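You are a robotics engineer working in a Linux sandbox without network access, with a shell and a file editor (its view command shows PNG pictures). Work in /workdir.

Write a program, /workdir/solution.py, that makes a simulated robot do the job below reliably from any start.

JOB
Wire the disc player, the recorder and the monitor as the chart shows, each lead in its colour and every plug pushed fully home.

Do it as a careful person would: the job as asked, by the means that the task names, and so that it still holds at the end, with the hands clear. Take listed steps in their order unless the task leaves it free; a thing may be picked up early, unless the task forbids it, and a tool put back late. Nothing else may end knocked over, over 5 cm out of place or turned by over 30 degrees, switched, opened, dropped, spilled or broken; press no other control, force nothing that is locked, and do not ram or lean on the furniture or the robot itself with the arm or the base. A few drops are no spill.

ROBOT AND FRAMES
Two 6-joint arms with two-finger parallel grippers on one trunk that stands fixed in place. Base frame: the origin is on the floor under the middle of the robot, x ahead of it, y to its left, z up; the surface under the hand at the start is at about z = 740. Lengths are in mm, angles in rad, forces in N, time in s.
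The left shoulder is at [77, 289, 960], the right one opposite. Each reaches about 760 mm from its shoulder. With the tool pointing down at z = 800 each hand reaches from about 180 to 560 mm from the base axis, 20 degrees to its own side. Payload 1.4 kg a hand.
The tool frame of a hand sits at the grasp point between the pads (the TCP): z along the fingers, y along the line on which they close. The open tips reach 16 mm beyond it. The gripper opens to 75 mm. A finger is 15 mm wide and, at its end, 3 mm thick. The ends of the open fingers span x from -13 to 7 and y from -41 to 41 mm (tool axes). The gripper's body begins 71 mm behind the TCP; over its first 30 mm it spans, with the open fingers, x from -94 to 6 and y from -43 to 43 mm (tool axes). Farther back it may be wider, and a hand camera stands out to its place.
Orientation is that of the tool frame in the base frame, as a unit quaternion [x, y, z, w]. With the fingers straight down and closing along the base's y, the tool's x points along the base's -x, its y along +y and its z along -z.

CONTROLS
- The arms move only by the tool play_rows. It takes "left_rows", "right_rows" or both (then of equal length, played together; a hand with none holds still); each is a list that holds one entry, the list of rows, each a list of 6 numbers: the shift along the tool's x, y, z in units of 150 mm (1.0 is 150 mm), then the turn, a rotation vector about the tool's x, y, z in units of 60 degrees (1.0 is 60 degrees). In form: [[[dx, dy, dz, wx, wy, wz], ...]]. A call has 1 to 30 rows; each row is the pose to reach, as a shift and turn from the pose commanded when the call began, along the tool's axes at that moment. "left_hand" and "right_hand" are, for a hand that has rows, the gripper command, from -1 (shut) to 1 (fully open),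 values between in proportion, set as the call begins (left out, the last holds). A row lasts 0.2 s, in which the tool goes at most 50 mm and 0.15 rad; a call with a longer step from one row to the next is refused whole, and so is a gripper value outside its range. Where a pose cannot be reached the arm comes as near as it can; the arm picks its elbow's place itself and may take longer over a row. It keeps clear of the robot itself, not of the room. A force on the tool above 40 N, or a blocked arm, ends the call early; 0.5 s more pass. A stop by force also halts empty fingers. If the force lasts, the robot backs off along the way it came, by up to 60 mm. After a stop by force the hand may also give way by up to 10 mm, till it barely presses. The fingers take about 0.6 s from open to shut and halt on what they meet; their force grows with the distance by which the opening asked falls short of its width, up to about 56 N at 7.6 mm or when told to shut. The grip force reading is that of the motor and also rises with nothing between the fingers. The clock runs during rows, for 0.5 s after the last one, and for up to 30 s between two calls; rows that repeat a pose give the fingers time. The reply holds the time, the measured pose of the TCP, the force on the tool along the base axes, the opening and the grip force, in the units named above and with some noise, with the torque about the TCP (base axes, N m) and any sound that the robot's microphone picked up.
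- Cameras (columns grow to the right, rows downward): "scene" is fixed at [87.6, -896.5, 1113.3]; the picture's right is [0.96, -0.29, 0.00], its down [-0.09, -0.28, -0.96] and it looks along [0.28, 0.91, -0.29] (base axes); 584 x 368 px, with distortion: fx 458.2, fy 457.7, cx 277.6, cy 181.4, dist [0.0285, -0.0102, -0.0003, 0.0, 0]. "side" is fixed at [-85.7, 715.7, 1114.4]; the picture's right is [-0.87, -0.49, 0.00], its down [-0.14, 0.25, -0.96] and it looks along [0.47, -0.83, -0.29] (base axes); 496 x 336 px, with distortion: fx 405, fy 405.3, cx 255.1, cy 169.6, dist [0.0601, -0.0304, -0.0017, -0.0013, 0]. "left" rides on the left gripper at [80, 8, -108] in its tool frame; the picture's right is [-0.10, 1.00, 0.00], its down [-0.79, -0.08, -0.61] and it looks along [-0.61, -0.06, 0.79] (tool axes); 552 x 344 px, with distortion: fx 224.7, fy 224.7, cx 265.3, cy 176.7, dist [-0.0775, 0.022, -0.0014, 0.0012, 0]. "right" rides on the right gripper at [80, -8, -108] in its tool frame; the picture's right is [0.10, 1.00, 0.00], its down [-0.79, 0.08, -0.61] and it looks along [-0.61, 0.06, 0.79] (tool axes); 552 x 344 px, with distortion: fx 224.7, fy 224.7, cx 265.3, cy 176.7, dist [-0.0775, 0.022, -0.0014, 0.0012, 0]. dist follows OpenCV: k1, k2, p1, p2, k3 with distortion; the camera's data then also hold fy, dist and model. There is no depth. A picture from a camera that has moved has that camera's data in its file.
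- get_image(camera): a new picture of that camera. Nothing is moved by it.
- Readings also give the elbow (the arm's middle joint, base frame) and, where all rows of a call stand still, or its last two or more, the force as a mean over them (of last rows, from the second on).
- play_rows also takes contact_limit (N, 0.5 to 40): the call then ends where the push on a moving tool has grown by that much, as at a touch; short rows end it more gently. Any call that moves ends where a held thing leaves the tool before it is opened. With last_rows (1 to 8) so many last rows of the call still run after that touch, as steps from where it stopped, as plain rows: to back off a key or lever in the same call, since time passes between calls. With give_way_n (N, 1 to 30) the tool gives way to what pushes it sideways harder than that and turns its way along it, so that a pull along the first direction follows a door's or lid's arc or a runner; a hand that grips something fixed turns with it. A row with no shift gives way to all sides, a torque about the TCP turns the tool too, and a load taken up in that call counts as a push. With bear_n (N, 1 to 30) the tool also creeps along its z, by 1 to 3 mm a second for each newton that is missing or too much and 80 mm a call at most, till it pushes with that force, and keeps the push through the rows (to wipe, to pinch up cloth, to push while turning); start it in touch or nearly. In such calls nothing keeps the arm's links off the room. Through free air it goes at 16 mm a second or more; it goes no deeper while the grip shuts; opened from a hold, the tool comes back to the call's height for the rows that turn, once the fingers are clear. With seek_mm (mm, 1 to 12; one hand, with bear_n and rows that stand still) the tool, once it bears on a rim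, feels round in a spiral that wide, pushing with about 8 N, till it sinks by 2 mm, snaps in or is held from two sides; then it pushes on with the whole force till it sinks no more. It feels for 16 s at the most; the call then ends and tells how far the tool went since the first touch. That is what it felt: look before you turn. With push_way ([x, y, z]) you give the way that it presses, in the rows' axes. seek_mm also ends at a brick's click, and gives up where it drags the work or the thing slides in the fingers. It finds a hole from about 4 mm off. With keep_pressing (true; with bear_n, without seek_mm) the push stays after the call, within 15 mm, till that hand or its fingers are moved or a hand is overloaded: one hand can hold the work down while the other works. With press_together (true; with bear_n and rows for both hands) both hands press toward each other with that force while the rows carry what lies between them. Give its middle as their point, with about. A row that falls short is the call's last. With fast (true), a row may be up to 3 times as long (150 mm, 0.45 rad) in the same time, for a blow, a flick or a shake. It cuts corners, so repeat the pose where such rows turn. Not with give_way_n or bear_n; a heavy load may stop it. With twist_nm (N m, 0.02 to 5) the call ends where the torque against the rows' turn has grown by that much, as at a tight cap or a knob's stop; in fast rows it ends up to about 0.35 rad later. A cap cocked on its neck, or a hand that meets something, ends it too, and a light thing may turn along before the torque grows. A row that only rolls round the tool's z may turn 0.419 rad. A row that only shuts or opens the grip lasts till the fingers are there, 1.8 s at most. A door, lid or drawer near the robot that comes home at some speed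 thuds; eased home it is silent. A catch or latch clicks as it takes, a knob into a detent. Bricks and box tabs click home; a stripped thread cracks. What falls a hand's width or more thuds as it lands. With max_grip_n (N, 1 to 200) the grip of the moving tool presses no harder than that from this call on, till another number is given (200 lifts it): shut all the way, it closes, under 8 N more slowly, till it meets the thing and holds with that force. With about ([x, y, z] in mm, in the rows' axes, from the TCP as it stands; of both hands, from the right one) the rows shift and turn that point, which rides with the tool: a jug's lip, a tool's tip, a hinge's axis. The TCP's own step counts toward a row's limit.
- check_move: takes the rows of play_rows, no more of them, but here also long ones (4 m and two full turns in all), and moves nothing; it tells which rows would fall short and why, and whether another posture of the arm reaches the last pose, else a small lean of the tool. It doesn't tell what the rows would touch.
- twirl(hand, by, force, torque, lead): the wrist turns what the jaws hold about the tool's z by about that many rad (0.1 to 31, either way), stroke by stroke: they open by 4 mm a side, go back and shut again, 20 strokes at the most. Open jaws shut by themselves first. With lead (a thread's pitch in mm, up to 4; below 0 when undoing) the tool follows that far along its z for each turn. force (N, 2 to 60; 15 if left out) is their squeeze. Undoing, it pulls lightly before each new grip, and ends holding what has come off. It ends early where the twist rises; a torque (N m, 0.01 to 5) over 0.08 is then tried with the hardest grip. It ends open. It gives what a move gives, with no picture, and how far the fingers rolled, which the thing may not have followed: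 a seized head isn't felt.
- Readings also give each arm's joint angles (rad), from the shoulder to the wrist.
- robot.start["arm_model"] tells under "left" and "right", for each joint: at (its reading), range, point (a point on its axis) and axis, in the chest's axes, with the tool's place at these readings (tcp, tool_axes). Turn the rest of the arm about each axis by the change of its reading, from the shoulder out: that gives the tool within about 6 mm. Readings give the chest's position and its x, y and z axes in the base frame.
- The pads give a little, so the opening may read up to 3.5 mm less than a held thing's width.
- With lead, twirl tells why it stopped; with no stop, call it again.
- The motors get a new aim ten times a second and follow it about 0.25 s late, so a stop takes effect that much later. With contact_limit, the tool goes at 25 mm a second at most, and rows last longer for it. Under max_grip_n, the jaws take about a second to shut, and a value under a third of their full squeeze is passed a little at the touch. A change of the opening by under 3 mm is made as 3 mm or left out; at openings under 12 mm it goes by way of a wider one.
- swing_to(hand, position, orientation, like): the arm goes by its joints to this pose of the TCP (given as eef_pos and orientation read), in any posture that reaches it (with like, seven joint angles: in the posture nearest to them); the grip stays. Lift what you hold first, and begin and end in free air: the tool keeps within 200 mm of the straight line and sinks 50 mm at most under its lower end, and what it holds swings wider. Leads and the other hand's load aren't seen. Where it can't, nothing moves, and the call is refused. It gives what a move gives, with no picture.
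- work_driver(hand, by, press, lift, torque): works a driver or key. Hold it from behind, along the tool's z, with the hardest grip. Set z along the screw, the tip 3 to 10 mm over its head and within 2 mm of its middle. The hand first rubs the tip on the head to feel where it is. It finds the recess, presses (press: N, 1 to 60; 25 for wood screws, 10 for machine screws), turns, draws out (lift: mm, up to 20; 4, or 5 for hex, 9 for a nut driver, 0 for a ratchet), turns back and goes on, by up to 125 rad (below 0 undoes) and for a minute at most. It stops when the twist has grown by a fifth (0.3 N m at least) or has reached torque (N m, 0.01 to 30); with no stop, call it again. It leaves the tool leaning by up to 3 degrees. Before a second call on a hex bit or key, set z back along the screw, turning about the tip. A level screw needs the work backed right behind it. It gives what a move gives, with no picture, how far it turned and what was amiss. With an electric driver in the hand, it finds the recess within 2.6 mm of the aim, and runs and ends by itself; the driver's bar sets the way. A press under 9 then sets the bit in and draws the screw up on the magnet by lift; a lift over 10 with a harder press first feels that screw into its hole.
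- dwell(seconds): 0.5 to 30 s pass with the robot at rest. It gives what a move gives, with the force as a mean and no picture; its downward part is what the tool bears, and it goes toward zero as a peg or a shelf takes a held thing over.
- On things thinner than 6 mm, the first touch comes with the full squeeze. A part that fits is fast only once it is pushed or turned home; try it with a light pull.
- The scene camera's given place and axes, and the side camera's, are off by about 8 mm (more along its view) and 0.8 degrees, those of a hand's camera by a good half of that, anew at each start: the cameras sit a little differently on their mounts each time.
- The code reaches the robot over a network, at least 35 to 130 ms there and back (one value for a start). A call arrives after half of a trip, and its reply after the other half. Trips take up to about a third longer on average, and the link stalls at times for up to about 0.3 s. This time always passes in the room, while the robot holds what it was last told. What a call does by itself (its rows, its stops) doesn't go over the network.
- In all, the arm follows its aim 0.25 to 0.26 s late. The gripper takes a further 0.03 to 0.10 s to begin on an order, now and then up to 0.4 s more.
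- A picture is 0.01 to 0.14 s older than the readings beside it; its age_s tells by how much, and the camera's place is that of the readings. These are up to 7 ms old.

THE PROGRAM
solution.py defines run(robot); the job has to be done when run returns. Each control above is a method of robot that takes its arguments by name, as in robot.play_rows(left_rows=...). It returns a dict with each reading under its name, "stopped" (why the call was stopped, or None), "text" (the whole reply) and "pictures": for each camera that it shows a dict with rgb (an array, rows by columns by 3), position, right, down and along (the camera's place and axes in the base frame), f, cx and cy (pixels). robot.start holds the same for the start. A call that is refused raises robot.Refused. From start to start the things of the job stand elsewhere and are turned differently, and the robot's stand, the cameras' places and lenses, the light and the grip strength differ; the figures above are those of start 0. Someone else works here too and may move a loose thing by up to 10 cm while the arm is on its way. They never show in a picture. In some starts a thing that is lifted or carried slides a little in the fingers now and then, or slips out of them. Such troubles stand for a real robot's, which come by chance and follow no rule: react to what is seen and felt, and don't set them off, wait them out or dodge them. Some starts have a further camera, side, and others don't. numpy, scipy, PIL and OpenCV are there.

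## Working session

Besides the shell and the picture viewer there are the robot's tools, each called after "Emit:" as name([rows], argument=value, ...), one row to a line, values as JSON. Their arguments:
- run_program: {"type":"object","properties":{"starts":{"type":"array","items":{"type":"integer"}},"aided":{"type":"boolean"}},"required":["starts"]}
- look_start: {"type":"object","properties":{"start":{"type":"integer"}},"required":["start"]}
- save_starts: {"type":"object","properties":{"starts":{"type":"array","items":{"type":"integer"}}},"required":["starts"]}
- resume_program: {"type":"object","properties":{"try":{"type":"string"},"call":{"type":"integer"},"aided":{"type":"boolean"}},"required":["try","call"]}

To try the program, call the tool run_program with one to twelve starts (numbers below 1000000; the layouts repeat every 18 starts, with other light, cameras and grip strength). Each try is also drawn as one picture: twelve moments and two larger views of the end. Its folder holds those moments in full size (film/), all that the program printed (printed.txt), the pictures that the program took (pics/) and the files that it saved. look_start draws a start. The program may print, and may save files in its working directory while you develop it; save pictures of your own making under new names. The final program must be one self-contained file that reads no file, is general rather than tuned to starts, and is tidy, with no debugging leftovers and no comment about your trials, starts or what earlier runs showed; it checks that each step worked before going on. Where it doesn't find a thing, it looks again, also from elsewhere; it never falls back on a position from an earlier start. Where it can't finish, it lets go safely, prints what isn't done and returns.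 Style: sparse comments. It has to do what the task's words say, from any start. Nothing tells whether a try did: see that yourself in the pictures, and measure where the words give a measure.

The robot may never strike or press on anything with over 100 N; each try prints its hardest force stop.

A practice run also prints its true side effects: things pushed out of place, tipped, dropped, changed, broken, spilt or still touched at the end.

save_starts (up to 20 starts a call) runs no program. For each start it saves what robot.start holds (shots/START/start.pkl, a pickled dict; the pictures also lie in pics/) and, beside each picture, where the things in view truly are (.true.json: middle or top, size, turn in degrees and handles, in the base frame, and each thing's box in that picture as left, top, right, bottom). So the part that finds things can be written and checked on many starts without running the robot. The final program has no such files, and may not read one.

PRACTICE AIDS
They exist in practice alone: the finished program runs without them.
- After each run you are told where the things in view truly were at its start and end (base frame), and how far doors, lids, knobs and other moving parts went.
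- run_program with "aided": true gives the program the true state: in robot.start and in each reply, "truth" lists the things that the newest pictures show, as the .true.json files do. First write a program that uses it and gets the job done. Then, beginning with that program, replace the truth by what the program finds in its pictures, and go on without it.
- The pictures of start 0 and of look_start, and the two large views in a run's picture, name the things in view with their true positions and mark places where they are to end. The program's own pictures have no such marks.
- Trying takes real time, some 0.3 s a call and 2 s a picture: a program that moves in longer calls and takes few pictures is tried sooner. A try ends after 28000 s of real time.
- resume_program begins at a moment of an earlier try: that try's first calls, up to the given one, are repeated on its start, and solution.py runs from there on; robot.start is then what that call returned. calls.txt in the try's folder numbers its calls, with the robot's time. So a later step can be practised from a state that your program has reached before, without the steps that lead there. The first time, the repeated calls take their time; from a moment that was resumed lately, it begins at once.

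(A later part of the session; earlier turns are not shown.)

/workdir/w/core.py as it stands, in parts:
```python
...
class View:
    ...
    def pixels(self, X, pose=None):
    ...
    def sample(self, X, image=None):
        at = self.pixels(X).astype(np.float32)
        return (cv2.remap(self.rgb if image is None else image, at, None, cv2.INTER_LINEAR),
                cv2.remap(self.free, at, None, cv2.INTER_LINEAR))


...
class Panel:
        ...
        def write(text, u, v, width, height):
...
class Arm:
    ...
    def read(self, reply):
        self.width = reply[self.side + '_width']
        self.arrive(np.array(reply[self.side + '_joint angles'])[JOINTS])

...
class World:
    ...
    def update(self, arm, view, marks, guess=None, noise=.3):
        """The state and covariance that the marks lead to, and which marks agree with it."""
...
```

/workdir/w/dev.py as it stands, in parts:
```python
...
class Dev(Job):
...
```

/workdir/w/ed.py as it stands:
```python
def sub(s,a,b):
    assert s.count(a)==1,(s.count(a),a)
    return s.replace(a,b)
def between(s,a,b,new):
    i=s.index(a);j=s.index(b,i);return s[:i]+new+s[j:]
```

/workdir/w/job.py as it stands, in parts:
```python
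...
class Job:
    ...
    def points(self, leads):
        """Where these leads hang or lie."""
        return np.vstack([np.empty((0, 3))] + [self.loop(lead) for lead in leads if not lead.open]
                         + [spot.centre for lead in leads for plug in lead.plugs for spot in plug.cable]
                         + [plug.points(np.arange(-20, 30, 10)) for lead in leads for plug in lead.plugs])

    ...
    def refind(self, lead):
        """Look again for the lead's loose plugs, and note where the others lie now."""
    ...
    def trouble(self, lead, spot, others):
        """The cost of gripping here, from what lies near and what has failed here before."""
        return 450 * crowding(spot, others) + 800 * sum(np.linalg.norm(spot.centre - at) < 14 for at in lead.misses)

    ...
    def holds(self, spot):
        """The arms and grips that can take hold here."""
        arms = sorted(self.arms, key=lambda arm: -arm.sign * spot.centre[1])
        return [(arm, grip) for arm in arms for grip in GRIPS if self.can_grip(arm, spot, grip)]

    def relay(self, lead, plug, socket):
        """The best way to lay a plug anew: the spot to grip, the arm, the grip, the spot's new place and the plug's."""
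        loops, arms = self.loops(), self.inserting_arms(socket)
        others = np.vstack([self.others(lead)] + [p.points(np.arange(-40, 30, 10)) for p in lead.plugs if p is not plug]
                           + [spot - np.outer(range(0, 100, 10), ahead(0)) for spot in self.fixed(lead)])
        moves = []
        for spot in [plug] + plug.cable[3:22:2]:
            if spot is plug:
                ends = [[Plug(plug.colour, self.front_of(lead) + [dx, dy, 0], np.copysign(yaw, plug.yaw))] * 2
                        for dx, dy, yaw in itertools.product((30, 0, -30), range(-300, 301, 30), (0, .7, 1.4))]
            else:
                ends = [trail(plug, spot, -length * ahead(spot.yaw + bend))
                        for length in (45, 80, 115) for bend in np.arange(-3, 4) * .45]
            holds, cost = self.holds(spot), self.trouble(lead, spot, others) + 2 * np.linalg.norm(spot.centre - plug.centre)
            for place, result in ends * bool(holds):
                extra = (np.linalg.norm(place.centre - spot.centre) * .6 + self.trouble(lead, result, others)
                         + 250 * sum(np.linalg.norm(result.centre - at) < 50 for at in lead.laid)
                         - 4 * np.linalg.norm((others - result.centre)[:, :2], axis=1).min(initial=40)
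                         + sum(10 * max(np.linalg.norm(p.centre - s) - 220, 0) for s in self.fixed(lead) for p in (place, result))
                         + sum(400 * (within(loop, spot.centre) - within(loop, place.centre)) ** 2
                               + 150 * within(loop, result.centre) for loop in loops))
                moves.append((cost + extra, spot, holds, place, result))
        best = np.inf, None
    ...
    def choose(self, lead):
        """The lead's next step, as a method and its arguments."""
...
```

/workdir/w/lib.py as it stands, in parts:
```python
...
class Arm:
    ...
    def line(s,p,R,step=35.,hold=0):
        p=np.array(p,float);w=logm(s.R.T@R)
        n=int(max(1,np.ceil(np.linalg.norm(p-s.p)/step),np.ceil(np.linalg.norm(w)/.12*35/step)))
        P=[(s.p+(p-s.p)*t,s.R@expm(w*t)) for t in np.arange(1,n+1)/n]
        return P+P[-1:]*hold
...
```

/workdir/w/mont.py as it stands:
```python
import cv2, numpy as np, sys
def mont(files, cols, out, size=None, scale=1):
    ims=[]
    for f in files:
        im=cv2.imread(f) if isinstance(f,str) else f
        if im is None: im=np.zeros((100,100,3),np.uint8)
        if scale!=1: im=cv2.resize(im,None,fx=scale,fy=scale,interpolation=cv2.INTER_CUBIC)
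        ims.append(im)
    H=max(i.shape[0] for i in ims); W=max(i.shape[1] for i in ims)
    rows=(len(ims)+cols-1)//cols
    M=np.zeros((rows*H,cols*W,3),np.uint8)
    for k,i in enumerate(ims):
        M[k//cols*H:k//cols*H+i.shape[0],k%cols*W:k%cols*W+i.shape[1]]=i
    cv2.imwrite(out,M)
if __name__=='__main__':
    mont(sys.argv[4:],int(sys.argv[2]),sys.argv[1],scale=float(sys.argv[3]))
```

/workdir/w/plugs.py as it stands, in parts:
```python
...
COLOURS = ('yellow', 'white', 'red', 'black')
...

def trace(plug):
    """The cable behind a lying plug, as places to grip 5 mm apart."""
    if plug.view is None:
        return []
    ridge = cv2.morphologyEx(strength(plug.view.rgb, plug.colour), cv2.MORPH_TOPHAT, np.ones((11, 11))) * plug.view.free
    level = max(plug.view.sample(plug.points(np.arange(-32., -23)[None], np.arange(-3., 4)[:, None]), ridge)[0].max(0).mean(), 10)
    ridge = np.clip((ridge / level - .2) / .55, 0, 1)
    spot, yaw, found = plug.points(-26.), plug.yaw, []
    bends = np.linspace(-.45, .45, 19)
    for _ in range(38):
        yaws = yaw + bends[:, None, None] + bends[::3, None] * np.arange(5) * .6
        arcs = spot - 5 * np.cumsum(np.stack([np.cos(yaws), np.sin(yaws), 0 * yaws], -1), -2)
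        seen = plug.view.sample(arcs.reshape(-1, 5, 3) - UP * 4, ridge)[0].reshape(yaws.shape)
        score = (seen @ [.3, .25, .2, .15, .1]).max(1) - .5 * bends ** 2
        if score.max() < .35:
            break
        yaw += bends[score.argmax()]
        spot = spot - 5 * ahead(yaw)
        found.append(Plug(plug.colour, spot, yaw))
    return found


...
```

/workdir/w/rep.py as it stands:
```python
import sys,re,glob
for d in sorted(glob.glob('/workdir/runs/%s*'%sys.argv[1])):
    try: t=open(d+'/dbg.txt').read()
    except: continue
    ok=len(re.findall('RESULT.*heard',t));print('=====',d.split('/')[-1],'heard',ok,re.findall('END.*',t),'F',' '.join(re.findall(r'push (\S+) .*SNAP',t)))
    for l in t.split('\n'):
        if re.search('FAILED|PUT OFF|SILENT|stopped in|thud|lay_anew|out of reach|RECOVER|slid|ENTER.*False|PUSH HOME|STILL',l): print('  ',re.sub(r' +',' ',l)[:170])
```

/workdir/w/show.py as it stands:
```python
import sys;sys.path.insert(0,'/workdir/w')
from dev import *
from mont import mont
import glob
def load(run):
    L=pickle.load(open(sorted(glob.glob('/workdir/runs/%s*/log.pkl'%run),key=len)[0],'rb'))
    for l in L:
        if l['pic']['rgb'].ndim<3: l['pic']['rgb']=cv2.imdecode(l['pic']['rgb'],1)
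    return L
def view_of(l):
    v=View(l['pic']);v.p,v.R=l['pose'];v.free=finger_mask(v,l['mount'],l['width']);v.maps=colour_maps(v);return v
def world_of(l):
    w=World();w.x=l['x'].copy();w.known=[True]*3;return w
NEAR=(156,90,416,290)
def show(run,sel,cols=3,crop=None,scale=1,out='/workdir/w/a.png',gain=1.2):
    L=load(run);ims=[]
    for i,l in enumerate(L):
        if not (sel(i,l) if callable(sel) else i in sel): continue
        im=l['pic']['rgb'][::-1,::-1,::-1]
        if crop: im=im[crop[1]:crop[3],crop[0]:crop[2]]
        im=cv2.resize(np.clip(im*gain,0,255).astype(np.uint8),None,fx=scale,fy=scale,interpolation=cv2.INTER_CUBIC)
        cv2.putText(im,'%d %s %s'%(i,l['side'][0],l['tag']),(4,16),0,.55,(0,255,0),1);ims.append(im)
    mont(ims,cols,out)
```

View /workdir/w/a.png

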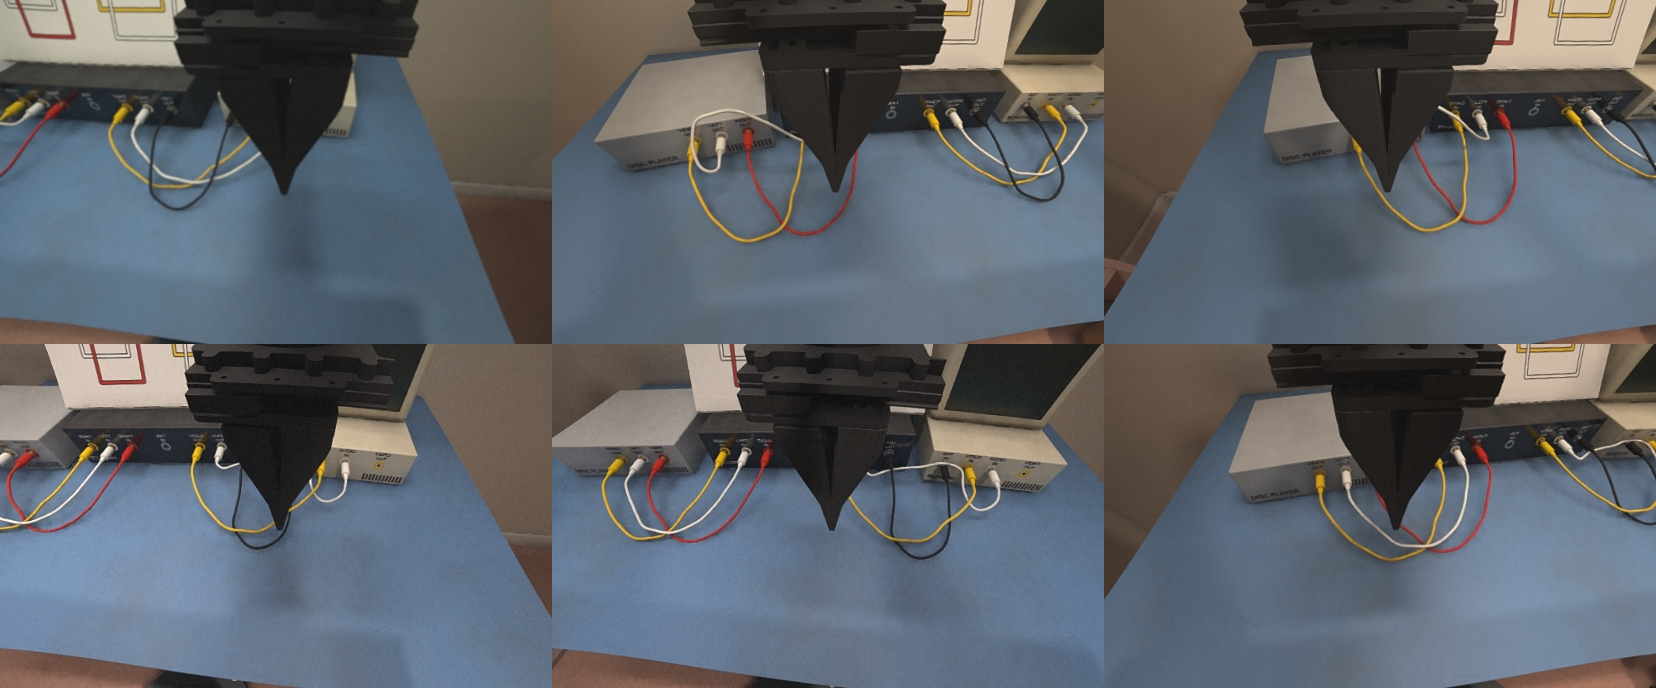

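Emit:
run_program(starts=[26,27,28,29,30,33,34,38], aided=true)

```text
start 26: the program ran to its end; ended at 1199 s after 686 calls; force stops 0; side effects: none; picture: runs/052_start26/film.png
truly, at the start (base frame, mm): yellow lead middle [389.0, 353.0, 743.0]; yellow plug middle [495.0, 392.0, 746.0], turned -91.0 degrees; yellow plug middle [494.0, 312.0, 746.0], turned -91.0 degrees; white lead middle [354.0, 77.0, 743.0]; white plug middle [446.0, 136.0, 746.0], turned -78.0 degrees; white plug middle [462.0, 58.0, 746.0], turned -78.0 degrees; red lead middle [381.0, 219.0, 743.0]; red plug middle [486.0, 256.0, 746.0], turned -91.0 degrees; red plug middle [485.0, 176.0, 746.0], turned -91.0 degrees; black lead middle [317.0, -68.0, 743.0]; black plug middle [404.0, -6.0, 746.0], turned -76.0 degrees; black plug middle [423.0, -84.0, 746.0], turned -76.0 degrees; yellow lead middle [327.0, -214.0, 744.0]; yellow plug middle [446.0, -195.0, 746.0], turned -98.0 degrees; yellow plug middle [413.0, -265.0, 746.0], turned -92.0 degrees; white lead middle [348.0, -196.0, 743.0]
truly, at the end (base frame, mm): yellow lead middle [451.0, 255.0, 773.0]; yellow plug middle [536.0, 169.0, 785.0], turned -90.0 degrees; yellow plug middle [538.0, 349.0, 785.0], turned 89.0 degrees; white lead middle [448.0, 220.0, 761.0]; white plug middle [537.0, 309.0, 785.0], turned -92.0 degrees; white plug middle [536.0, 129.0, 785.0], turned -90.0 degrees; red lead middle [450.0, 194.0, 761.0]; red plug middle [536.0, 269.0, 785.0], turned -92.0 degrees; red plug middle [536.0, 89.0, 785.0], turned -90.0 degrees; black lead middle [465.0, -195.0, 763.0]; black plug middle [535.0, -126.0, 784.0], turned -89.0 degrees; black plug middle [572.0, -220.0, 785.0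], turned -108.0 degrees; yellow lead middle [465.0, -159.0, 765.0]; yellow plug middle [536.0, -41.0, 785.0], turned -90.0 degrees; yellow plug middle [561.0, -260.0, 785.0], turned -110.0 degrees; white lead middle [457.0, -187.0, 767.0]
Trying again: the fingers did not get down beside a yellow lead
Trying again: a yellow plug had moved
Trying again: the fingers did not get down beside a yellow lead
Trying again: a yellow lead was missed
Trying again: a cable lay beside a white plug
Trying again: a cable caught
Trying again: a cable caught
Trying again: a cable caught
Trying again: a cable caught
Trying again: a cable caught
Trying again: a cable caught
Trying again: a cable caught
Trying again: a cable caught

start 27: the program ran to its end; ended at 919 s after 532 calls; force stops 0; side effects: none; picture: runs/052_start27/film.png
truly, at the start (base frame, mm): yellow lead middle [336.0, 314.0, 743.0]; yellow plug middle [444.0, 346.0, 746.0], turned -94.0 degrees; yellow plug middle [438.0, 266.0, 746.0], turned -94.0 degrees; white lead middle [320.0, 122.0, 744.0]; white plug middle [420.0, 162.0, 746.0], turned -89.0 degrees; white plug middle [423.0, 83.0, 747.0], turned -93.0 degrees; red lead middle [257.0, 220.0, 742.0]; red plug middle [370.0, 215.0, 746.0], turned -112.0 degrees; red plug middle [342.0, 160.0, 750.0], turned -101.0 degrees; black lead middle [388.0, 92.0, 743.0]; black plug middle [493.0, 120.0, 746.0], turned -96.0 degrees; black plug middle [480.0, 41.0, 746.0], turned -97.0 degrees; yellow lead middle [245.0, -123.0, 741.0]; yellow plug middle [357.0, -120.0, 746.0], turned -109.0 degrees; yellow plug middle [331.0, -195.0, 746.0], turned -109.0 degrees; white lead middle [366.0, -37.0, 743.0]
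truly, at the end (base frame, mm): yellow lead middle [445.0, 309.0, 763.0]; yellow plug middle [535.0, 390.0, 785.0], turned -90.0 degrees; yellow plug middle [548.0, 228.0, 785.0], turned -92.0 degrees; white lead middle [447.0, 268.0, 767.0]; white plug middle [536.0, 350.0, 785.0], turned -90.0 degrees; white plug middle [546.0, 189.0, 785.0], turned -92.0 degrees; red lead middle [444.0, 234.0, 763.0]; red plug middle [536.0, 310.0, 785.0], turned -90.0 degrees; red plug middle [544.0, 148.0, 785.0], turned -92.0 degrees; black lead middle [430.0, -116.0, 765.0]; black plug middle [535.0, -66.0, 785.0], turned -92.0 degrees; black plug middle [513.0, -180.0, 785.0], turned -90.0 degrees; yellow lead middle [449.0, -95.0, 765.0]; yellow plug middle [540.0, 18.0, 785.0], turned -91.0 degrees; yellow plug middle [515.0, -222.0, 785.0], turned -90.0 degrees; white lead middle [453.0, -137.0, 766.0]
Trying again: a red plug had moved
Trying again: a cable lay beside a white plug
Trying again: a black plug had moved

start 28: the program ran to its end; ended at 1032 s after 621 calls; force stops 1, the hardest at 40 N; side effects: none; picture: runs/052_start28/film.png
truly, at the start (base frame, mm): yellow lead middle [241.0, 248.0, 741.0]; yellow plug middle [345.0, 292.0, 746.0], turned -88.0 degrees; yellow plug middle [348.0, 213.0, 747.0], turned -88.0 degrees; white lead middle [360.0, 121.0, 743.0]; white plug middle [469.0, 122.0, 746.0], turned -111.0 degrees; white plug middle [441.0, 47.0, 746.0], turned -111.0 degrees; red lead middle [378.0, 257.0, 743.0]; red plug middle [492.0, 292.0, 746.0], turned -124.0 degrees; red plug middle [446.0, 226.0, 746.0], turned -124.0 degrees; black lead middle [365.0, -80.0, 747.0]; black plug middle [436.0,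 -1.0, 746.0], turned -66.0 degrees; black plug middle [469.0, -74.0, 746.0], turned -66.0 degrees; yellow lead middle [369.0, -359.0, 743.0]; yellow plug middle [449.0, -281.0, 746.0], turned -67.0 degrees; yellow plug middle [481.0, -354.0, 746.0], turned -67.0 degrees; white lead middle [277.0, -116.0, 743.0]
truly, at the end (base frame, mm): yellow lead middle [450.0, 246.0, 767.0]; yellow plug middle [536.0, 340.0, 785.0], turned -89.0 degrees; yellow plug middle [552.0, 172.0, 785.0], turned -91.0 degrees; white lead middle [518.0, 172.0, 784.0]; white plug middle [536.0, 299.0, 785.0], turned -88.0 degrees; white plug middle [552.0, 131.0, 785.0], turned -90.0 degrees; red lead middle [458.0, 149.0, 762.0]; red plug middle [536.0, 260.0, 784.0], turned -90.0 degrees; red plug middle [551.0, 92.0, 785.0], turned -92.0 degrees; black lead middle [440.0, -172.0, 761.0]; black plug middle [545.0, -123.0, 784.0], turned -91.0 degrees; black plug middle [522.0, -233.0, 784.0], turned -91.0 degrees; yellow lead middle [453.0, -150.0, 770.0]; yellow plug middle [549.0, -39.0, 785.0], turned -90.0 degrees; yellow plug middle [523.0, -275.0, 785.0], turned -92.0 degrees; white lead middle [457.0, -193.0, 773.0]
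Trying again: a cable caught
Trying again: a red plug had moved
Trying again: a red plug had moved
Trying again: a cable lay beside a yellow plug

start 29: the program ran to its end; ended at 1133 s after 625 calls; force stops 0; side effects: none; picture: runs/052_start29/film.png
truly, at the start (base frame, mm): yellow lead middle [317.0, 126.0, 743.0]; yellow plug middle [407.0, 193.0, 746.0], turned -74.0 degrees; yellow plug middle [429.0, 117.0, 746.0], turned -75.0 degrees; white lead middle [395.0, -5.0, 743.0]; white plug middle [495.0, 40.0, 746.0], turned -87.0 degrees; white plug middle [499.0, -40.0, 746.0], turned -87.0 degrees; red lead middle [293.0, -3.0, 746.0]; red plug middle [389.0, 38.0, 750.0], turned 124.0 degrees; red plug middle [381.0, -30.0, 746.0], turned 60.0 degrees; black lead middle [374.0, -108.0, 743.0]; black plug middle [481.0, -115.0, 746.0], turned -116.0 degrees; black plug middle [446.0, -187.0, 746.0], turned -116.0 degrees; yellow lead middle [394.0, -455.0, 743.0]; yellow plug middle [497.0, -409.0, 746.0], turned -87.0 degrees; yellow plug middle [501.0, -489.0, 746.0], turned -87.0 degrees; white lead middle [317.0, -257.0, 743.0]
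truly, at the end (base frame, mm): yellow lead middle [434.0, 147.0, 763.0]; yellow plug middle [511.0, 244.0, 785.0], turned -86.0 degrees; yellow plug middle [542.0, 63.0, 785.0], turned -88.0 degrees; white lead middle [441.0, 104.0, 762.0]; white plug middle [513.0, 204.0, 785.0], turned -86.0 degrees; white plug middle [544.0, 23.0, 785.0], turned -88.0 degrees; red lead middle [439.0, 71.0, 766.0]; red plug middle [545.0, -17.0, 785.0], turned 92.0 degrees; red plug middle [515.0, 164.0, 785.0], turned 93.0 degrees; black lead middle [457.0, -257.0, 761.0]; black plug middle [550.0, -232.0, 784.0], turned -90.0 degrees; black plug middle [533.0, -325.0, 784.0], turned -89.0 degrees; yellow lead middle [461.0, -260.0, 765.0]; yellow plug middle [549.0, -147.0, 785.0], turned -89.0 degrees; yellow plug middle [536.0, -367.0, 785.0], turned -90.0 degrees; white lead middle [463.0, -289.0, 763.0]
Trying again: a red plug had moved
Trying again: a cable lay beside a red plug
Trying again: a cable lay beside a red plug
Trying again: a red plug sat askew in the fingers
Trying again: the fingers did not get down beside a yellow lead
Trying again: a cable hung over a yellow plug
Trying again: a cable caught
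Trying again: a cable caught
Trying again: a cable caught

start 30: the program ran to its end; ended at 1161 s after 637 calls; force stops 0; side effects: none; picture: runs/052_start30/film.png
truly, at the start (base frame, mm): yellow lead middle [358.0, 481.0, 743.0]; yellow plug middle [455.0, 539.0, 746.0], turned -80.0 degrees; yellow plug middle [469.0, 460.0, 746.0], turned -80.0 degrees; white lead middle [375.0, 175.0, 743.0]; white plug middle [464.0, 237.0, 746.0], turned -77.0 degrees; white plug middle [483.0, 160.0, 746.0], turned -76.0 degrees; red lead middle [315.0, 344.0, 743.0]; red plug middle [426.0, 328.0, 746.0], turned -119.0 degrees; red plug middle [387.0, 258.0, 746.0], turned -119.0 degrees; black lead middle [292.0, 156.0, 744.0]; black plug middle [394.0, 191.0, 747.0], turned -91.0 degrees; black plug middle [390.0, 112.0, 746.0], turned -93.0 degrees; yellow lead middle [237.0, -143.0, 741.0]; yellow plug middle [337.0, -91.0, 747.0], turned -84.0 degrees; yellow plug middle [346.0, -170.0, 746.0], turned -83.0 degrees; white lead middle [352.0, -86.0, 743.0]
truly, at the end (base frame, mm): yellow lead middle [447.0, 355.0, 763.0]; yellow plug middle [549.0, 440.0, 785.0], turned -86.0 degrees; yellow plug middle [536.0, 270.0, 785.0], turned -90.0 degrees; white lead middle [453.0, 315.0, 765.0]; white plug middle [552.0, 401.0, 785.0], turned -86.0 degrees; white plug middle [536.0, 230.0, 785.0], turned -91.0 degrees; red lead middle [450.0, 276.0, 763.0]; red plug middle [555.0, 361.0, 785.0], turned -86.0 degrees; red plug middle [536.0, 190.0, 785.0], turned -90.0 degrees; black lead middle [433.0, -76.0, 769.0]; black plug middle [534.0, -25.0, 785.0], turned -90.0 degrees; black plug middle [525.0, -131.0, 785.0], turned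 -92.0 degrees; yellow lead middle [450.0, -64.0, 766.0]; yellow plug middle [536.0, 60.0, 785.0], turned -90.0 degrees; yellow plug middle [526.0, -173.0, 785.0], turned -92.0 degrees; white lead middle [452.0, -89.0, 772.0]
Trying again: a cable caught
Trying again: a cable lay beside a white plug
Trying again: a cable caught

start 33: the program ran to its end; ended at 869 s after 506 calls; force stops 0; side effects: none; picture: runs/052_start33/film.png
truly, at the start (base frame, mm): yellow lead middle [288.0, 301.0, 743.0]; yellow plug middle [394.0, 342.0, 746.0], turned -88.0 degrees; yellow plug middle [391.0, 261.0, 747.0], turned -90.0 degrees; white lead middle [299.0, 150.0, 744.0]; white plug middle [407.0, 166.0, 746.0], turned -103.0 degrees; white plug middle [388.0, 88.0, 747.0], turned -103.0 degrees; red lead middle [392.0, 255.0, 743.0]; red plug middle [476.0, 331.0, 746.0], turned -69.0 degrees; red plug middle [505.0, 256.0, 746.0], turned -69.0 degrees; black lead middle [362.0, 64.0, 743.0]; black plug middle [464.0, 96.0, 746.0], turned -94.0 degrees; black plug middle [458.0, 16.0, 746.0], turned -94.0 degrees; yellow lead middle [342.0, -277.0, 743.0]; yellow plug middle [433.0, -210.0, 746.0], turned -75.0 degrees; yellow plug middle [454.0, -288.0, 746.0], turned -75.0 degrees; white lead middle [385.0, -125.0, 743.0]
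truly, at the end (base frame, mm): yellow lead middle [442.0, 304.0, 763.0]; yellow plug middle [538.0, 391.0, 785.0], turned -88.0 degrees; yellow plug middle [536.0, 220.0, 785.0], turned -90.0 degrees; white lead middle [444.0, 267.0, 767.0]; white plug middle [539.0, 351.0, 785.0], turned -88.0 degrees; white plug middle [535.0, 180.0, 785.0], turned -90.0 degrees; red lead middle [445.0, 232.0, 762.0]; red plug middle [540.0, 311.0, 785.0], turned -89.0 degrees; red plug middle [536.0, 140.0, 785.0], turned -90.0 degrees; black lead middle [454.0, -137.0, 763.0]; black plug middle [534.0, -75.0, 785.0], turned -90.0 degrees; black plug middle [562.0, -177.0, 785.0], turned -93.0 degrees; yellow lead middle [462.0, -105.0, 770.0]; yellow plug middle [536.0, 10.0, 785.0], turned -89.0 degrees; yellow plug middle [560.0, -218.0, 785.0], turned -94.0 degrees; white lead middle [470.0, -146.0, 763.0]
Trying again: a cable lay beside a white plug

start 34: the program ran to its end; ended at 1116 s after 628 calls; force stops 0; side effects: none; picture: runs/052_start34/film.png
truly, at the start (base frame, mm): yellow lead middle [287.0, 332.0, 743.0]; yellow plug middle [382.0, 393.0, 746.0], turned -79.0 degrees; yellow plug middle [398.0, 314.0, 746.0], turned -79.0 degrees; white lead middle [311.0, 124.0, 743.0]; white plug middle [419.0, 137.0, 746.0], turned -104.0 degrees; white plug middle [399.0, 60.0, 746.0], turned -104.0 degrees; red lead middle [353.0, 230.0, 743.0]; red plug middle [459.0, 267.0, 746.0], turned -91.0 degrees; red plug middle [457.0, 187.0, 746.0], turned -91.0 degrees; black lead middle [336.0, -88.0, 743.0]; black plug middle [404.0, -5.0, 746.0], turned -61.0 degrees; black plug middle [442.0, -75.0, 746.0], turned -61.0 degrees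; yellow lead middle [374.0, -282.0, 743.0]; yellow plug middle [487.0, -290.0, 746.0], turned -115.0 degrees; yellow plug middle [453.0, -362.0, 746.0], turned -115.0 degrees; white lead middle [323.0, -218.0, 744.0]
truly, at the end (base frame, mm): yellow lead middle [424.0, 262.0, 766.0]; yellow plug middle [536.0, 340.0, 785.0], turned -90.0 degrees; yellow plug middle [502.0, 171.0, 785.0], turned -90.0 degrees; white lead middle [428.0, 215.0, 765.0]; white plug middle [536.0, 300.0, 785.0], turned -90.0 degrees; white plug middle [503.0, 131.0, 785.0], turned -90.0 degrees; red lead middle [432.0, 196.0, 763.0]; red plug middle [536.0, 260.0, 785.0], turned -90.0 degrees; red plug middle [503.0, 91.0, 785.0], turned -90.0 degrees; black lead middle [466.0, -213.0, 776.0]; black plug middle [502.0, -124.0, 785.0], turned -88.0 degrees; black plug middle [534.0, -225.0, 785.0], turned -91.0 degrees; yellow lead middle [434.0, -156.0, 774.0]; yellow plug middle [504.0, -39.0, 785.0], turned -89.0 degrees; yellow plug middle [536.0, -267.0, 785.0], turned -90.0 degrees; white lead middle [448.0, -205.0, 758.0]
Trying again: a cable lay beside a red plug
Trying again: a black plug had moved
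Trying again: the fingers did not get down beside a yellow lead
Trying again: a cable caught

start 38: the program ran to its end; ended at 880 s after 507 calls; force stops 0; side effects: none; picture: runs/052_start38/film.png
truly, at the start (base frame, mm): yellow lead middle [369.0, 351.0, 743.0]; yellow plug middle [453.0, 426.0, 746.0], turned -69.0 degrees; yellow plug middle [482.0, 352.0, 746.0], turned -69.0 degrees; white lead middle [389.0, 83.0, 743.0]; white plug middle [495.0, 107.0, 746.0], turned -99.0 degrees; white plug middle [483.0, 28.0, 746.0], turned -99.0 degrees; red lead middle [365.0, 194.0, 743.0]; red plug middle [471.0, 228.0, 746.0], turned -93.0 degrees; red plug middle [467.0, 148.0, 746.0], turned -93.0 degrees; black lead middle [316.0, 94.0, 744.0]; black plug middle [423.0, 90.0, 747.0], turned -112.0 degrees; black plug middle [391.0, 17.0, 746.0], turned -114.0 degrees; yellow lead middle [379.0, -245.0, 743.0]; yellow plug middle [467.0, -175.0, 746.0], turned -73.0 degrees; yellow plug middle [491.0, -251.0, 746.0], turned -73.0 degrees; white lead middle [243.0, -94.0, 742.0]
truly, at the end (base frame, mm): yellow lead middle [440.0, 255.0, 767.0]; yellow plug middle [536.0, 340.0, 785.0], turned -90.0 degrees; yellow plug middle [538.0, 172.0, 785.0], turned -91.0 degrees; white lead middle [447.0, 206.0, 764.0]; white plug middle [536.0, 300.0, 785.0], turned -89.0 degrees; white plug middle [538.0, 131.0, 785.0], turned -90.0 degrees; red lead middle [446.0, 186.0, 760.0]; red plug middle [536.0, 260.0, 785.0], turned -90.0 degrees; red plug middle [537.0, 92.0, 785.0], turned -91.0 degrees; black lead middle [464.0, -203.0, 778.0]; black plug middle [534.0, -124.0, 785.0], turned -90.0 degrees; black plug middle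 [533.0, -225.0, 785.0], turned -90.0 degrees; yellow lead middle [454.0, -158.0, 765.0]; yellow plug middle [537.0, -39.0, 785.0], turned -90.0 degrees; yellow plug middle [536.0, -267.0, 785.0], turned -91.0 degrees; white lead middle [457.0, -194.0, 765.0]
Trying again: a white plug had moved
Trying again: a cable lay beside a black plug
```

```bash
cd /workdir/w && python3 rep.py 052 | cut -c1-175; python3 depth.py 052
```

```text
===== 052_start26 heard 12 ['END t 2178 calls 686'] F 13 13 15 11 9 9 11 13 13 13 11 11
   [174 #42] FAILED the fingers did not get down beside a yellow lead
   [355 #82] FAILED a yellow plug had moved
   [366 #85] FAILED the fingers did not get down beside a yellow lead
   [371 #86] next lay_anew <yellow 472 -136 25° w2.33> <yellow 397 -177 31° w0.00> right [ 0. 28.] (<yellow 353 -244 47° w0.00>, <yellow 414 -183 41° w0.00>)
   [375 #86] FAILED a yellow lead was missed
   [380 #87] next lay_anew <yellow 476 -132 26° w2.33> <yellow 373 -201 61° w0.00> right [ 0. 28.] (<yellow 416 -307 103° w0.00>, <yellow 447 -187 68° w0.00>)
   [430 #93] ENTER yellow (1, 'VIDEO OUT') (0, 0) -3.1 False
   [492 #106] FAILED a cable lay beside a white plug
   [497 #107] next lay_anew <white 438 -144 37° w2.21> <white 407 -177 78° w0.00> right [ 0. 28.] (<white 358 -240 81° w0.00>, <white 386 -205 41° w0.00>)
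   [503 #107] FAILED a cable caught
   [508 #108] next lay_anew <white 434 -143 52° w2.21> <white 392 -194 55° w0.00> right [ 0. 28.] (<white 380 -273 76° w0.00>, <white 401 -211 73° w0.00>)
   [514 #108] FAILED a cable caught
   [517 #108] STILL HELD 2.2
   [522 #109] next lay_anew <white 422 -152 -112° w2.21> False right [180. 28.] (<white 389 -213 -80° w0.00>, <white 389 -213 -80° w0.00>)
   [534 #111] FAILED a cable caught
   [541 #112] next lay_anew <white 429 -154 66° w2.21> False right [ 0. 28.] (<white 390 -214 0° w0.00>, <white 390 -214 0° w0.00>)
   [552 #114] FAILED a cable caught
   [559 #115] next lay_anew <white 429 -152 70° w2.21> False right [ 0. 28.] (<white 389 -215 0° w0.00>, <white 389 -215 0° w0.00>)
   [570 #117] FAILED a cable caught
   [577 #118] next lay_anew <white 430 -152 70° w2.21> False right [ 0. 28.] (<white 389 -214 0° w0.00>, <white 389 -214 0° w0.00>)
   [588 #120] FAILED a cable caught
   [606 #126] next lay_anew <white 428 -146 66° w2.21> <white 406 -197 57° w0.00> right [ 0. 28.] (<white 363 -265 50° w0.00>, <white 391 -217 59° w0.00>)
   [611 #126] FAILED a cable caught
   [616 #127] next lay_anew <white 430 -158 59° w2.21> <white 397 -215 59° w0.00> right [ 0. 28.] (<white 390 -295 75° w0.00>, <white 405 -230 75° w0.00>)
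   [621 #127] FAILED a cable caught
   [626 #128] next lay_anew <white 428 -166 55° w2.21> <white 388 -230 52° w0.00> right [ 0. 28.] (<white 371 -308 65° w0.00>, <white 397 -237 68° w0.00>)
===== 052_start27 heard 12 ['END t 1385 calls 532'] F 11 13 11 11 11 11 11 13 11 9 11 13
   [158 #42] FAILED a red plug had moved
   [272 #66] FAILED a cable lay beside a white plug
   [281 #69] next lay_anew <white 397 106 -64° w1.33> <white 377 158 -75° w0.00> left [ 0. 28.] (<white 365 202 -79° w0.00>, <white 382 149 -67° w0.00>)
   [354 #82] ENTER yellow (1, 'VIDEO OUT') (0, 0) -0.0 False
   [373 #86] next lay_anew <yellow 329 -187 -95° w2.62> False right [0. 0.] (<yellow 370 -114 0° w0.00>, <yellow 370 -114 0° w0.00>)
   [434 #98] FAILED a black plug had moved
===== 052_start28 heard 12 ['END t 1925 calls 621'] F 13 11 15 11 13 11 13 13 11 9 11 11
   [92 #24] ENTER white (1, 'LEFT IN') (0, 0) -3.2 False
   [129 #31] FAILED a cable caught
   [169 #37] ENTER red (0, 'RIGHT OUT') (0, 0) 2.4 False
   [198 #43] FAILED a red plug had moved
   [211 #47] FAILED a red plug had moved
    TEXT 259 stopped in row 2 (left hand): the force on the tool passed its limit at 40 N (the readings are from after the stop); the commanded pose is now the measured one 
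   [278 #60] ENTER yellow (0, 'VIDEO OUT') (0, 0) -3.1 False
   [306 #66] FAILED a cable lay beside a yellow plug
   [311 #67] next lay_anew <yellow 448 91 -70° w2.74> <yellow 393 215 -55° w0.00> left [ 0. 28.] (<yellow 328 310 -49° w0.00>, <yellow 395 192 -64° w0.00>)
   [359 #73] ENTER yellow (1, 'VIDEO IN') (0, 0) -2.0 False
   [481 #96] ENTER yellow (1, 'VIDEO OUT') (0, 0) -0.9 False
===== 052_start29 heard 12 ['END t 1781 calls 625'] F 9 11 9 13 13 13 9 13 11 13 15 11
   [221 #56] FAILED a red plug had moved
   [232 #59] FAILED a cable lay beside a red plug
   [245 #62] FAILED a cable lay beside a red plug
   [252 #63] next lay_anew <red 374 135 87° w3.22> <red 370 69 82° w0.00> left [180. 28.] (<red 301 29 44° w0.00>, <red 344 79 50° w0.00>)
   [286 #69] FAILED a red plug sat askew in the fingers
   [293 #70] next lay_anew <red 361 115 99° w3.22> <red 369 70 93° w0.00> left [180. 28.] (<red 284 -6 41° w0.00>, <red 314 28 47° w0.00>)
   [345 #78] next lay_anew <red 419 104 18° w3.27> <red 377 85 36° w0.00> left [0. 0.] (<red 339 15 65° w0.00>, <red 366 52 48° w0.00>)
   [437 #96] FAILED the fingers did not get down beside a yellow lead
   [481 #104] next lay_anew <yellow 507 -372 122° w0.96> False right [180. 28.] (<yellow 460 -416 80° w0.00>, <yellow 460 -416 80° w0.00>)
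   [485 #105] FAILED a cable hung over a yellow plug
   [490 #106] next lay_anew <yellow 509 -373 -56° w0.96> <yellow 476 -327 -48° w0.00> right [ 0. 28.] (<yellow 495 -214 -86° w0.00>, <yellow 493 -270 -94° w0.00>)
   [497 #106] FAILED a cable caught
   [502 #107] next lay_anew <yellow 533 -303 -47° w0.96> <yellow 502 -270 -38° w0.00> right [ 0. 28.] (<yellow 482 -230 -49° w0.00>, <yellow 507 -268 -58° w0.00>)
   [508 #107] FAILED a cable caught
   [515 #109] next lay_anew <yellow 524 -291 -42° w0.96> <yellow 490 -260 -39° w0.00> right [ 0. 28.] (<yellow 446 -250 -22° w0.00>, <yellow 488 -269 -24° w0.00>)
   [520 #109] FAILED a cable caught
   [596 #127] ENTER red (0, 'RIGHT OUT') (0, 0) -1.7 False
===== 052_start30 heard 12 ['END t 1846 calls 637'] F 13 9 11 11 11 9 11 13 13 13 15 11
   [148 #38] ENTER yellow (0, 'VIDEO OUT') (0, 0) -0.6 False
   [200 #49] next lay_anew <yellow 339 -78 72° w2.76> False right [ 0. 28.] (<yellow 384 -99 0° w0.00>, <yellow 384 -99 0° w0.00>)
   [219 #52] next lay_anew <yellow 390 -98 44° w2.76> False right [ 0. 28.] (<yellow 415 -8 0° w0.00>, <yellow 415 -8 0° w0.00>)
   [271 #60] ENTER yellow (1, 'VIDEO OUT') (0, 0) -1.2 False
   [300 #66] FAILED a cable caught
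   [315 #69] FAILED a cable lay beside a white plug
   [321 #70] next lay_anew <white 420 -42 37° w2.62> <white 381 -64 11° w0.00> right [ 0. 28.] (<white 336 -73 0° w0.00>, <white 380 -59 26° w0.00>)
   [361 #76] ENTER white (1, 'AUDIO OUT') (0, 0) -2.4 False
   [393 #82] FAILED a cable caught
   [400 #83] next lay_anew <white 441 -106 -37° w1.86> <white 396 -36 -77° w0.00> right [180. 28.] (<white 370 76 -92° w0.00>, <white 397 -3 -52° w0.00>)
   [572 #112] next lay_anew <white 511 160 -52° w2.08> <white 479 206 -49° w0.00> left [ 0. 28.] (<white 427 266 -44° w0.00>, <white 462 223 -47° w0.00>)
   [606 #118] ENTER white (1, 'LEFT IN') (0, 0) -2.0 False
===== 052_start33 heard 12 ['END t 1388 calls 506'] F 13 11 9 9 15 11 13 9 13 13 9 9
   [184 #47] next lay_anew <red 508 248 17° w1.60> <red 395 227 -9° w0.00> left [ 0. 28.] (<red 373 266 -29° w0.00>, <red 487 249 -3° w0.00>)
   [225 #53] ENTER red (1, 'RIGHT IN') (0, 0) 0.4 False
   [287 #66] FAILED a cable lay beside a white plug
   [292 #67] next lay_anew <white 372 99 -83° w2.31> <white 371 145 -92° w0.00> left [ 0. 28.] (<white 373 225 -95° w0.00>, <white 372 179 -86° w0.00>)
   [479 #102] ENTER yellow (2, 'VIDEO IN') (0, 0) -3.0 False
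===== 052_start34 heard 12 ['END t 1923 calls 628'] F 13 9 11 13 11 13 11 11 15 11 9 13
   [163 #42] FAILED a cable lay beside a red plug
   [202 #50] next lay_anew <red 533 264 12° w1.54> <red 488 253 15° w0.00> left [ 0. 28.] (<red 456 180 57° w0.00>, <red 483 218 54° w0.00>)
   [216 #52] next lay_anew <red 529 195 -3° w1.54> <red 483 194 -3° w0.00> left [ 0. 28.] (<red 409 163 15° w0.00>, <red 453 178 15° w0.00>)
   [228 #53] next lay_anew <red 533 215 9° w1.54> <red 487 206 12° w0.00> left [ 0. 28.] (<red 444 216 -2° w0.00>, <red 490 213 -5° w0.00>)
   [239 #54] next lay_anew <red 528 231 18° w1.54> <red 484 216 18° w0.00> left [ 0. 28.] (<red 402 136 41° w0.00>, <red 436 167 41° w0.00>)
   [251 #55] next lay_anew <red 509 214 15° w1.54> <red 464 202 15° w0.00> left [ 0. 28.] (<red 444 242 -29° w0.00>, <red 484 220 -29° w0.00>)
   [262 #56] next lay_anew <red 521 250 16° w1.54> <red 458 233 2° w0.00> left [ 0. 28.] (<red 389 141 33° w0.00>, <red 435 188 47° w0.00>)
   [377 #80] FAILED a black plug had moved
   [411 #86] ENTER black (2, 'ANT IN') (0, 0) -8.0 False
   [422 #88] ENTER black (2, 'ANT IN') (0, 2.2) 0.1 False
   [456 #95] FAILED the fingers did not get down beside a yellow lead
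   [495 #104] next lay_anew <yellow 473 -311 -26° w1.99> <yellow 377 -266 -20° w0.00> right [ 0. 28.] (<yellow 315 -363 28° w0.00>, <yellow 412 -321 23° w0.00>)
   [554 #117] next lay_anew <red 521 216 3° w1.54> <red 475 214 -3° w0.00> left [ 0. 28.] (<red 463 171 38° w0.00>, <red 497 202 44° w0.00>)
   [567 #119] next lay_anew <red 506 181 -1° w1.54> <red 460 181 2° w0.00> left [ 0. 28.] (<red 387 213 -17° w0.00>, <red 430 198 -20° w0.00>)
   [574 #119] FAILED a cable caught
   [579 #120] next lay_anew <red 533 248 20° w1.54> <red 490 233 20° w0.00> left [ 0. 28.] (<red 458 200 36° w0.00>, <red 496 227 36° w0.00>)
===== 052_start38 heard 12 ['END t 1381 calls 507'] F 13 13 13 9 11 9 11 9 11 11 9 11
   [50 #17] ENTER yellow (2, 'VIDEO IN') (0, 0) 1.0 False
   [111 #30] FAILED a white plug had moved
   [191 #47] FAILED a cable lay beside a black plug
   [302 #67] ENTER white (0, 'LEFT OUT') (0, 0) -1.0 False
   [411 #91] ENTER red (1, 'RIGHT IN') (0, 0) -4.6 False
052_start26 [[0, 0, 0], [0, 0, 0, 0, -1], [-1, 1]]
052_start27 [[-1, 0, 0], [1, 0, -1, 0, -2], [-1, 1]]
052_start28 [[1, 0, -1], [0, 0, 0, 0, -3], [-1, 1]]
052_start29 [[1, 0, -1], [-1, 0, 0, 0, -2], [-1, 1]]
052_start30 [[0, 0, 0], [0, 0, 0, 0, -2], [-1, 1]]
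052_start33 [[0, 0, 0], [0, -1, 0, 0, -2], [0, 0]]
052_start34 [[0, 0, 0], [0, 0, 0, 0, -3], [-1, 1]]
052_start38 [[0, 0, 0], [0, 0, -1, 0, -3], [-2, 2]]
```

```bash
cd /workdir/w && python3 -c "
from show import *
show('052_start26',[66,79,87,88,97,104,106,107,109,114,126,129],3,crop=(60,40,500,344),scale=1.15)"; grep " order \|next conn" ../runs/052_start26/dbg.txt | cut -c1-170 | tail -14
```

```text
[215 #51] next connect <yellow 472 298 34° w1.39> False left [ 0. 28.] ((0, 'VIDEO OUT'),)
[246 #57] order [('black', 1), ('yellow', 1), ('white', 1)] 3.995747116216183 []
[248 #58] next connect <black 409 -79 16° w1.77> False right [ 0. 28.] ((2, 'ANT IN'),)
[281 #65] next connect <black 404 1 80° w2.13> False right [ 0. 28.] ((1, 'ANT OUT'),)
[318 #72] order [('yellow', 1), ('white', 1)] 1.91978515510703 [('white', 1, 'under', 'yellow', 1, 0.6)]
[320 #73] next connect <yellow 405 -259 -2° w2.13> False right [ 0. 28.] ((2, 'VIDEO IN'),)
[350 #80] next connect <yellow 468 -142 18° w2.33> False right [ 0. 28.] ((1, 'VIDEO OUT'),)
[360 #83] next connect <yellow 473 -136 24° w2.33> False right [ 0. 28.] ((1, 'VIDEO OUT'),)
[392 #88] next connect <yellow 433 -177 64° w2.33> False right [ 0. 28.] ((1, 'VIDEO OUT'),)
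[452 #96] order [('white', 1)] 0 []
[454 #97] next connect <white 449 -233 13° w1.43> False right [ 0. 28.] ((2, 'AUDIO IN'),)
[486 #104] next connect <white 435 -144 24° w2.21> False right [ 0. 28.] ((1, 'AUDIO OUT'),)
[604 #125] order [('white', 1)] 0 []
[638 #129] next connect <white 384 -212 76° w2.21> False right [ 0. 28.] ((1, 'AUDIO OUT'),)
```

View /workdir/w/a.png

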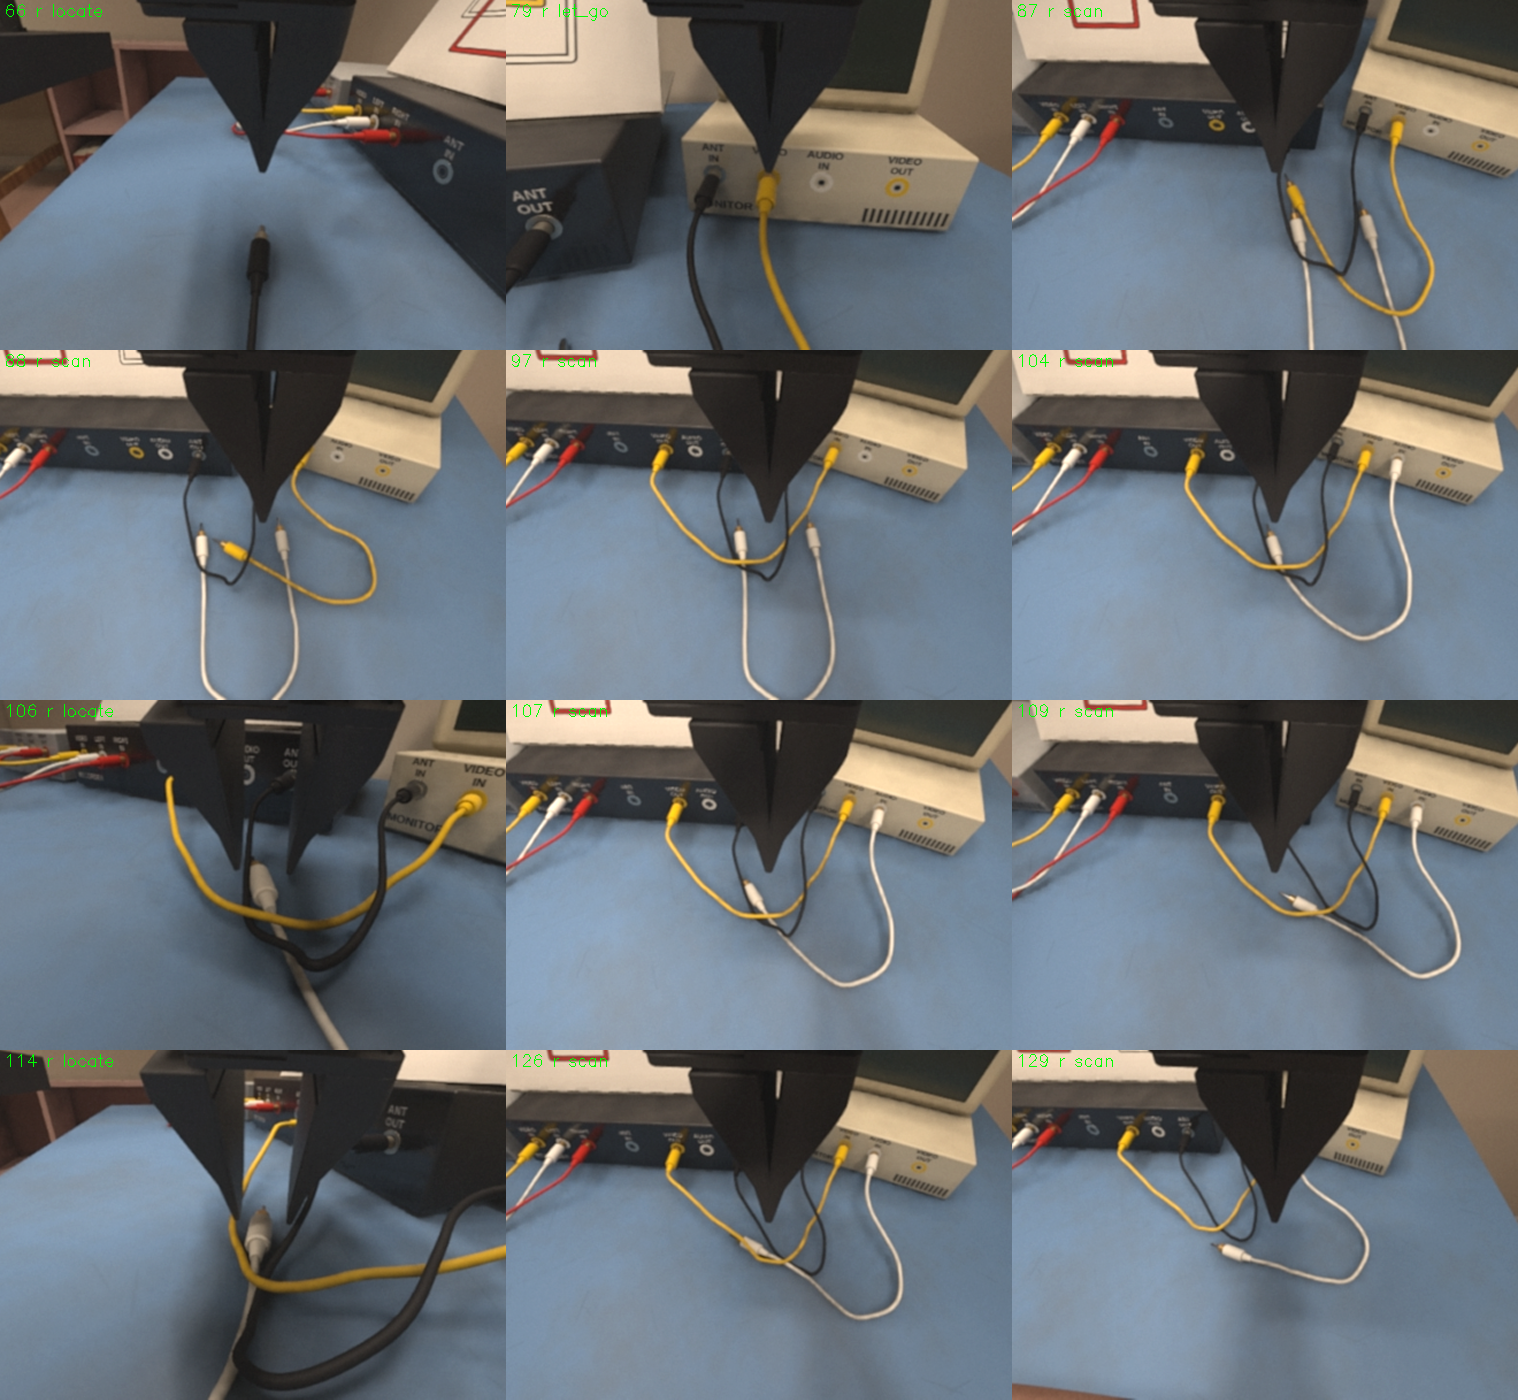

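```bash
cd /workdir/w && cp core.py core_v6.py && cp plugs.py plugs_v6.py && cp job.py job_v6.py && python3 - <<'E'
from ed import *
s=open('plugs.py').read()
s=sub(s,'''def trace(plug):''','''def clutter(spot, view):
    """From 0 to 1: how surely the picture shows another cable near this spot."""
    X = spot.points(*np.meshgrid(np.arange(-20., 21, 2), np.arange(-20., 21, 2)), -4.)
    return min(sum(view.sample(X, view.maps[c] * view.free)[0].sum() for c in COLOURS if c != spot.colour) / 30, 1)


def trace(plug):''')
open('plugs.py','w').write(s)
s=open('job.py').read()
s=sub(s,"plug.cable[3:22:2]","plug.cable[3:26:2]")
s=sub(s,'''            holds, cost = self.holds(spot), self.trouble(lead, spot, others) + 2 * np.linalg.norm(spot.centre - plug.centre)
''','''            holds, cost = self.holds(spot), self.trouble(lead, spot, others) + 1.5 * np.linalg.norm(spot.centre - plug.centre)
            cost += 350 * clutter(spot, plug.view)
''')
open('job.py','w').write(s)
E
cat > t35.py <<'E'
from show import *
import re,job_v6
def case(run,n,L):
    j=Dev.__new__(Dev);j.__dict__.update(pickle.load(open('/workdir/runs/%s/snap_p%d.pkl'%(run,n),'rb')));j.note=lambda *a:None
    it=iter([l for l in L if l['n']>n and l['tag']=='scan']);j.scan=lambda x,y:view_of(next(it))
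    Job.refind(j,j.cur);out=[]
    for cls in (job_v6.Job,Job):
        j.relay=lambda *a:cls.relay(j,*a);t=time.time();out.append(j.choose(j.cur))
    c=out[1];v=c[1].view;im=np.clip(v.rgb[...,::-1]*1.2,0,255).astype(np.uint8).copy()
    px=lambda X:tuple(np.round(v.pixels(X)).astype(int).tolist())
    for c,col in zip(out,((255,0,255),(0,255,0))):
        if c[0].__name__=='lay_anew':
            cv2.circle(im,px(c[2].centre),6,col,1);cv2.line(im,px(c[2].centre),px(c[5].centre),col,1);cv2.line(im,px(c[6].points(-20.)),px(c[6].points(20.)),col,2)
    im=cv2.resize(im[::-1,::-1][60:344,80:480],None,fx=1.1,fy=1.1);cv2.putText(im,'%s %d t%.0f'%(run[-2:],n,time.time()-t),(4,16),0,.55,(0,255,0),1);return im
ims=[]
for run,ns in eval(sys.argv[1]).items():
    L=load(run);S=sorted(int(re.findall(r'_p(\d+)',f)[0]) for f in glob.glob('/workdir/runs/%s/snap_p*.pkl'%run))
    for n in ns: ims.append(case(run,max(s for s in S if s<n),L))
mont(ims,4,'a.png')
E
time python3 t35.py "{'052_start26':[371,380,497,508,541],'052_start29':[490,502,515],'052_start34':[202,216,495],'051_start23':[422,434],'050_start43':[288,310],'052_start30':[321]}"
```

```text
real	0m35.412s
user	0m35.366s
sys	0m0.290s
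```

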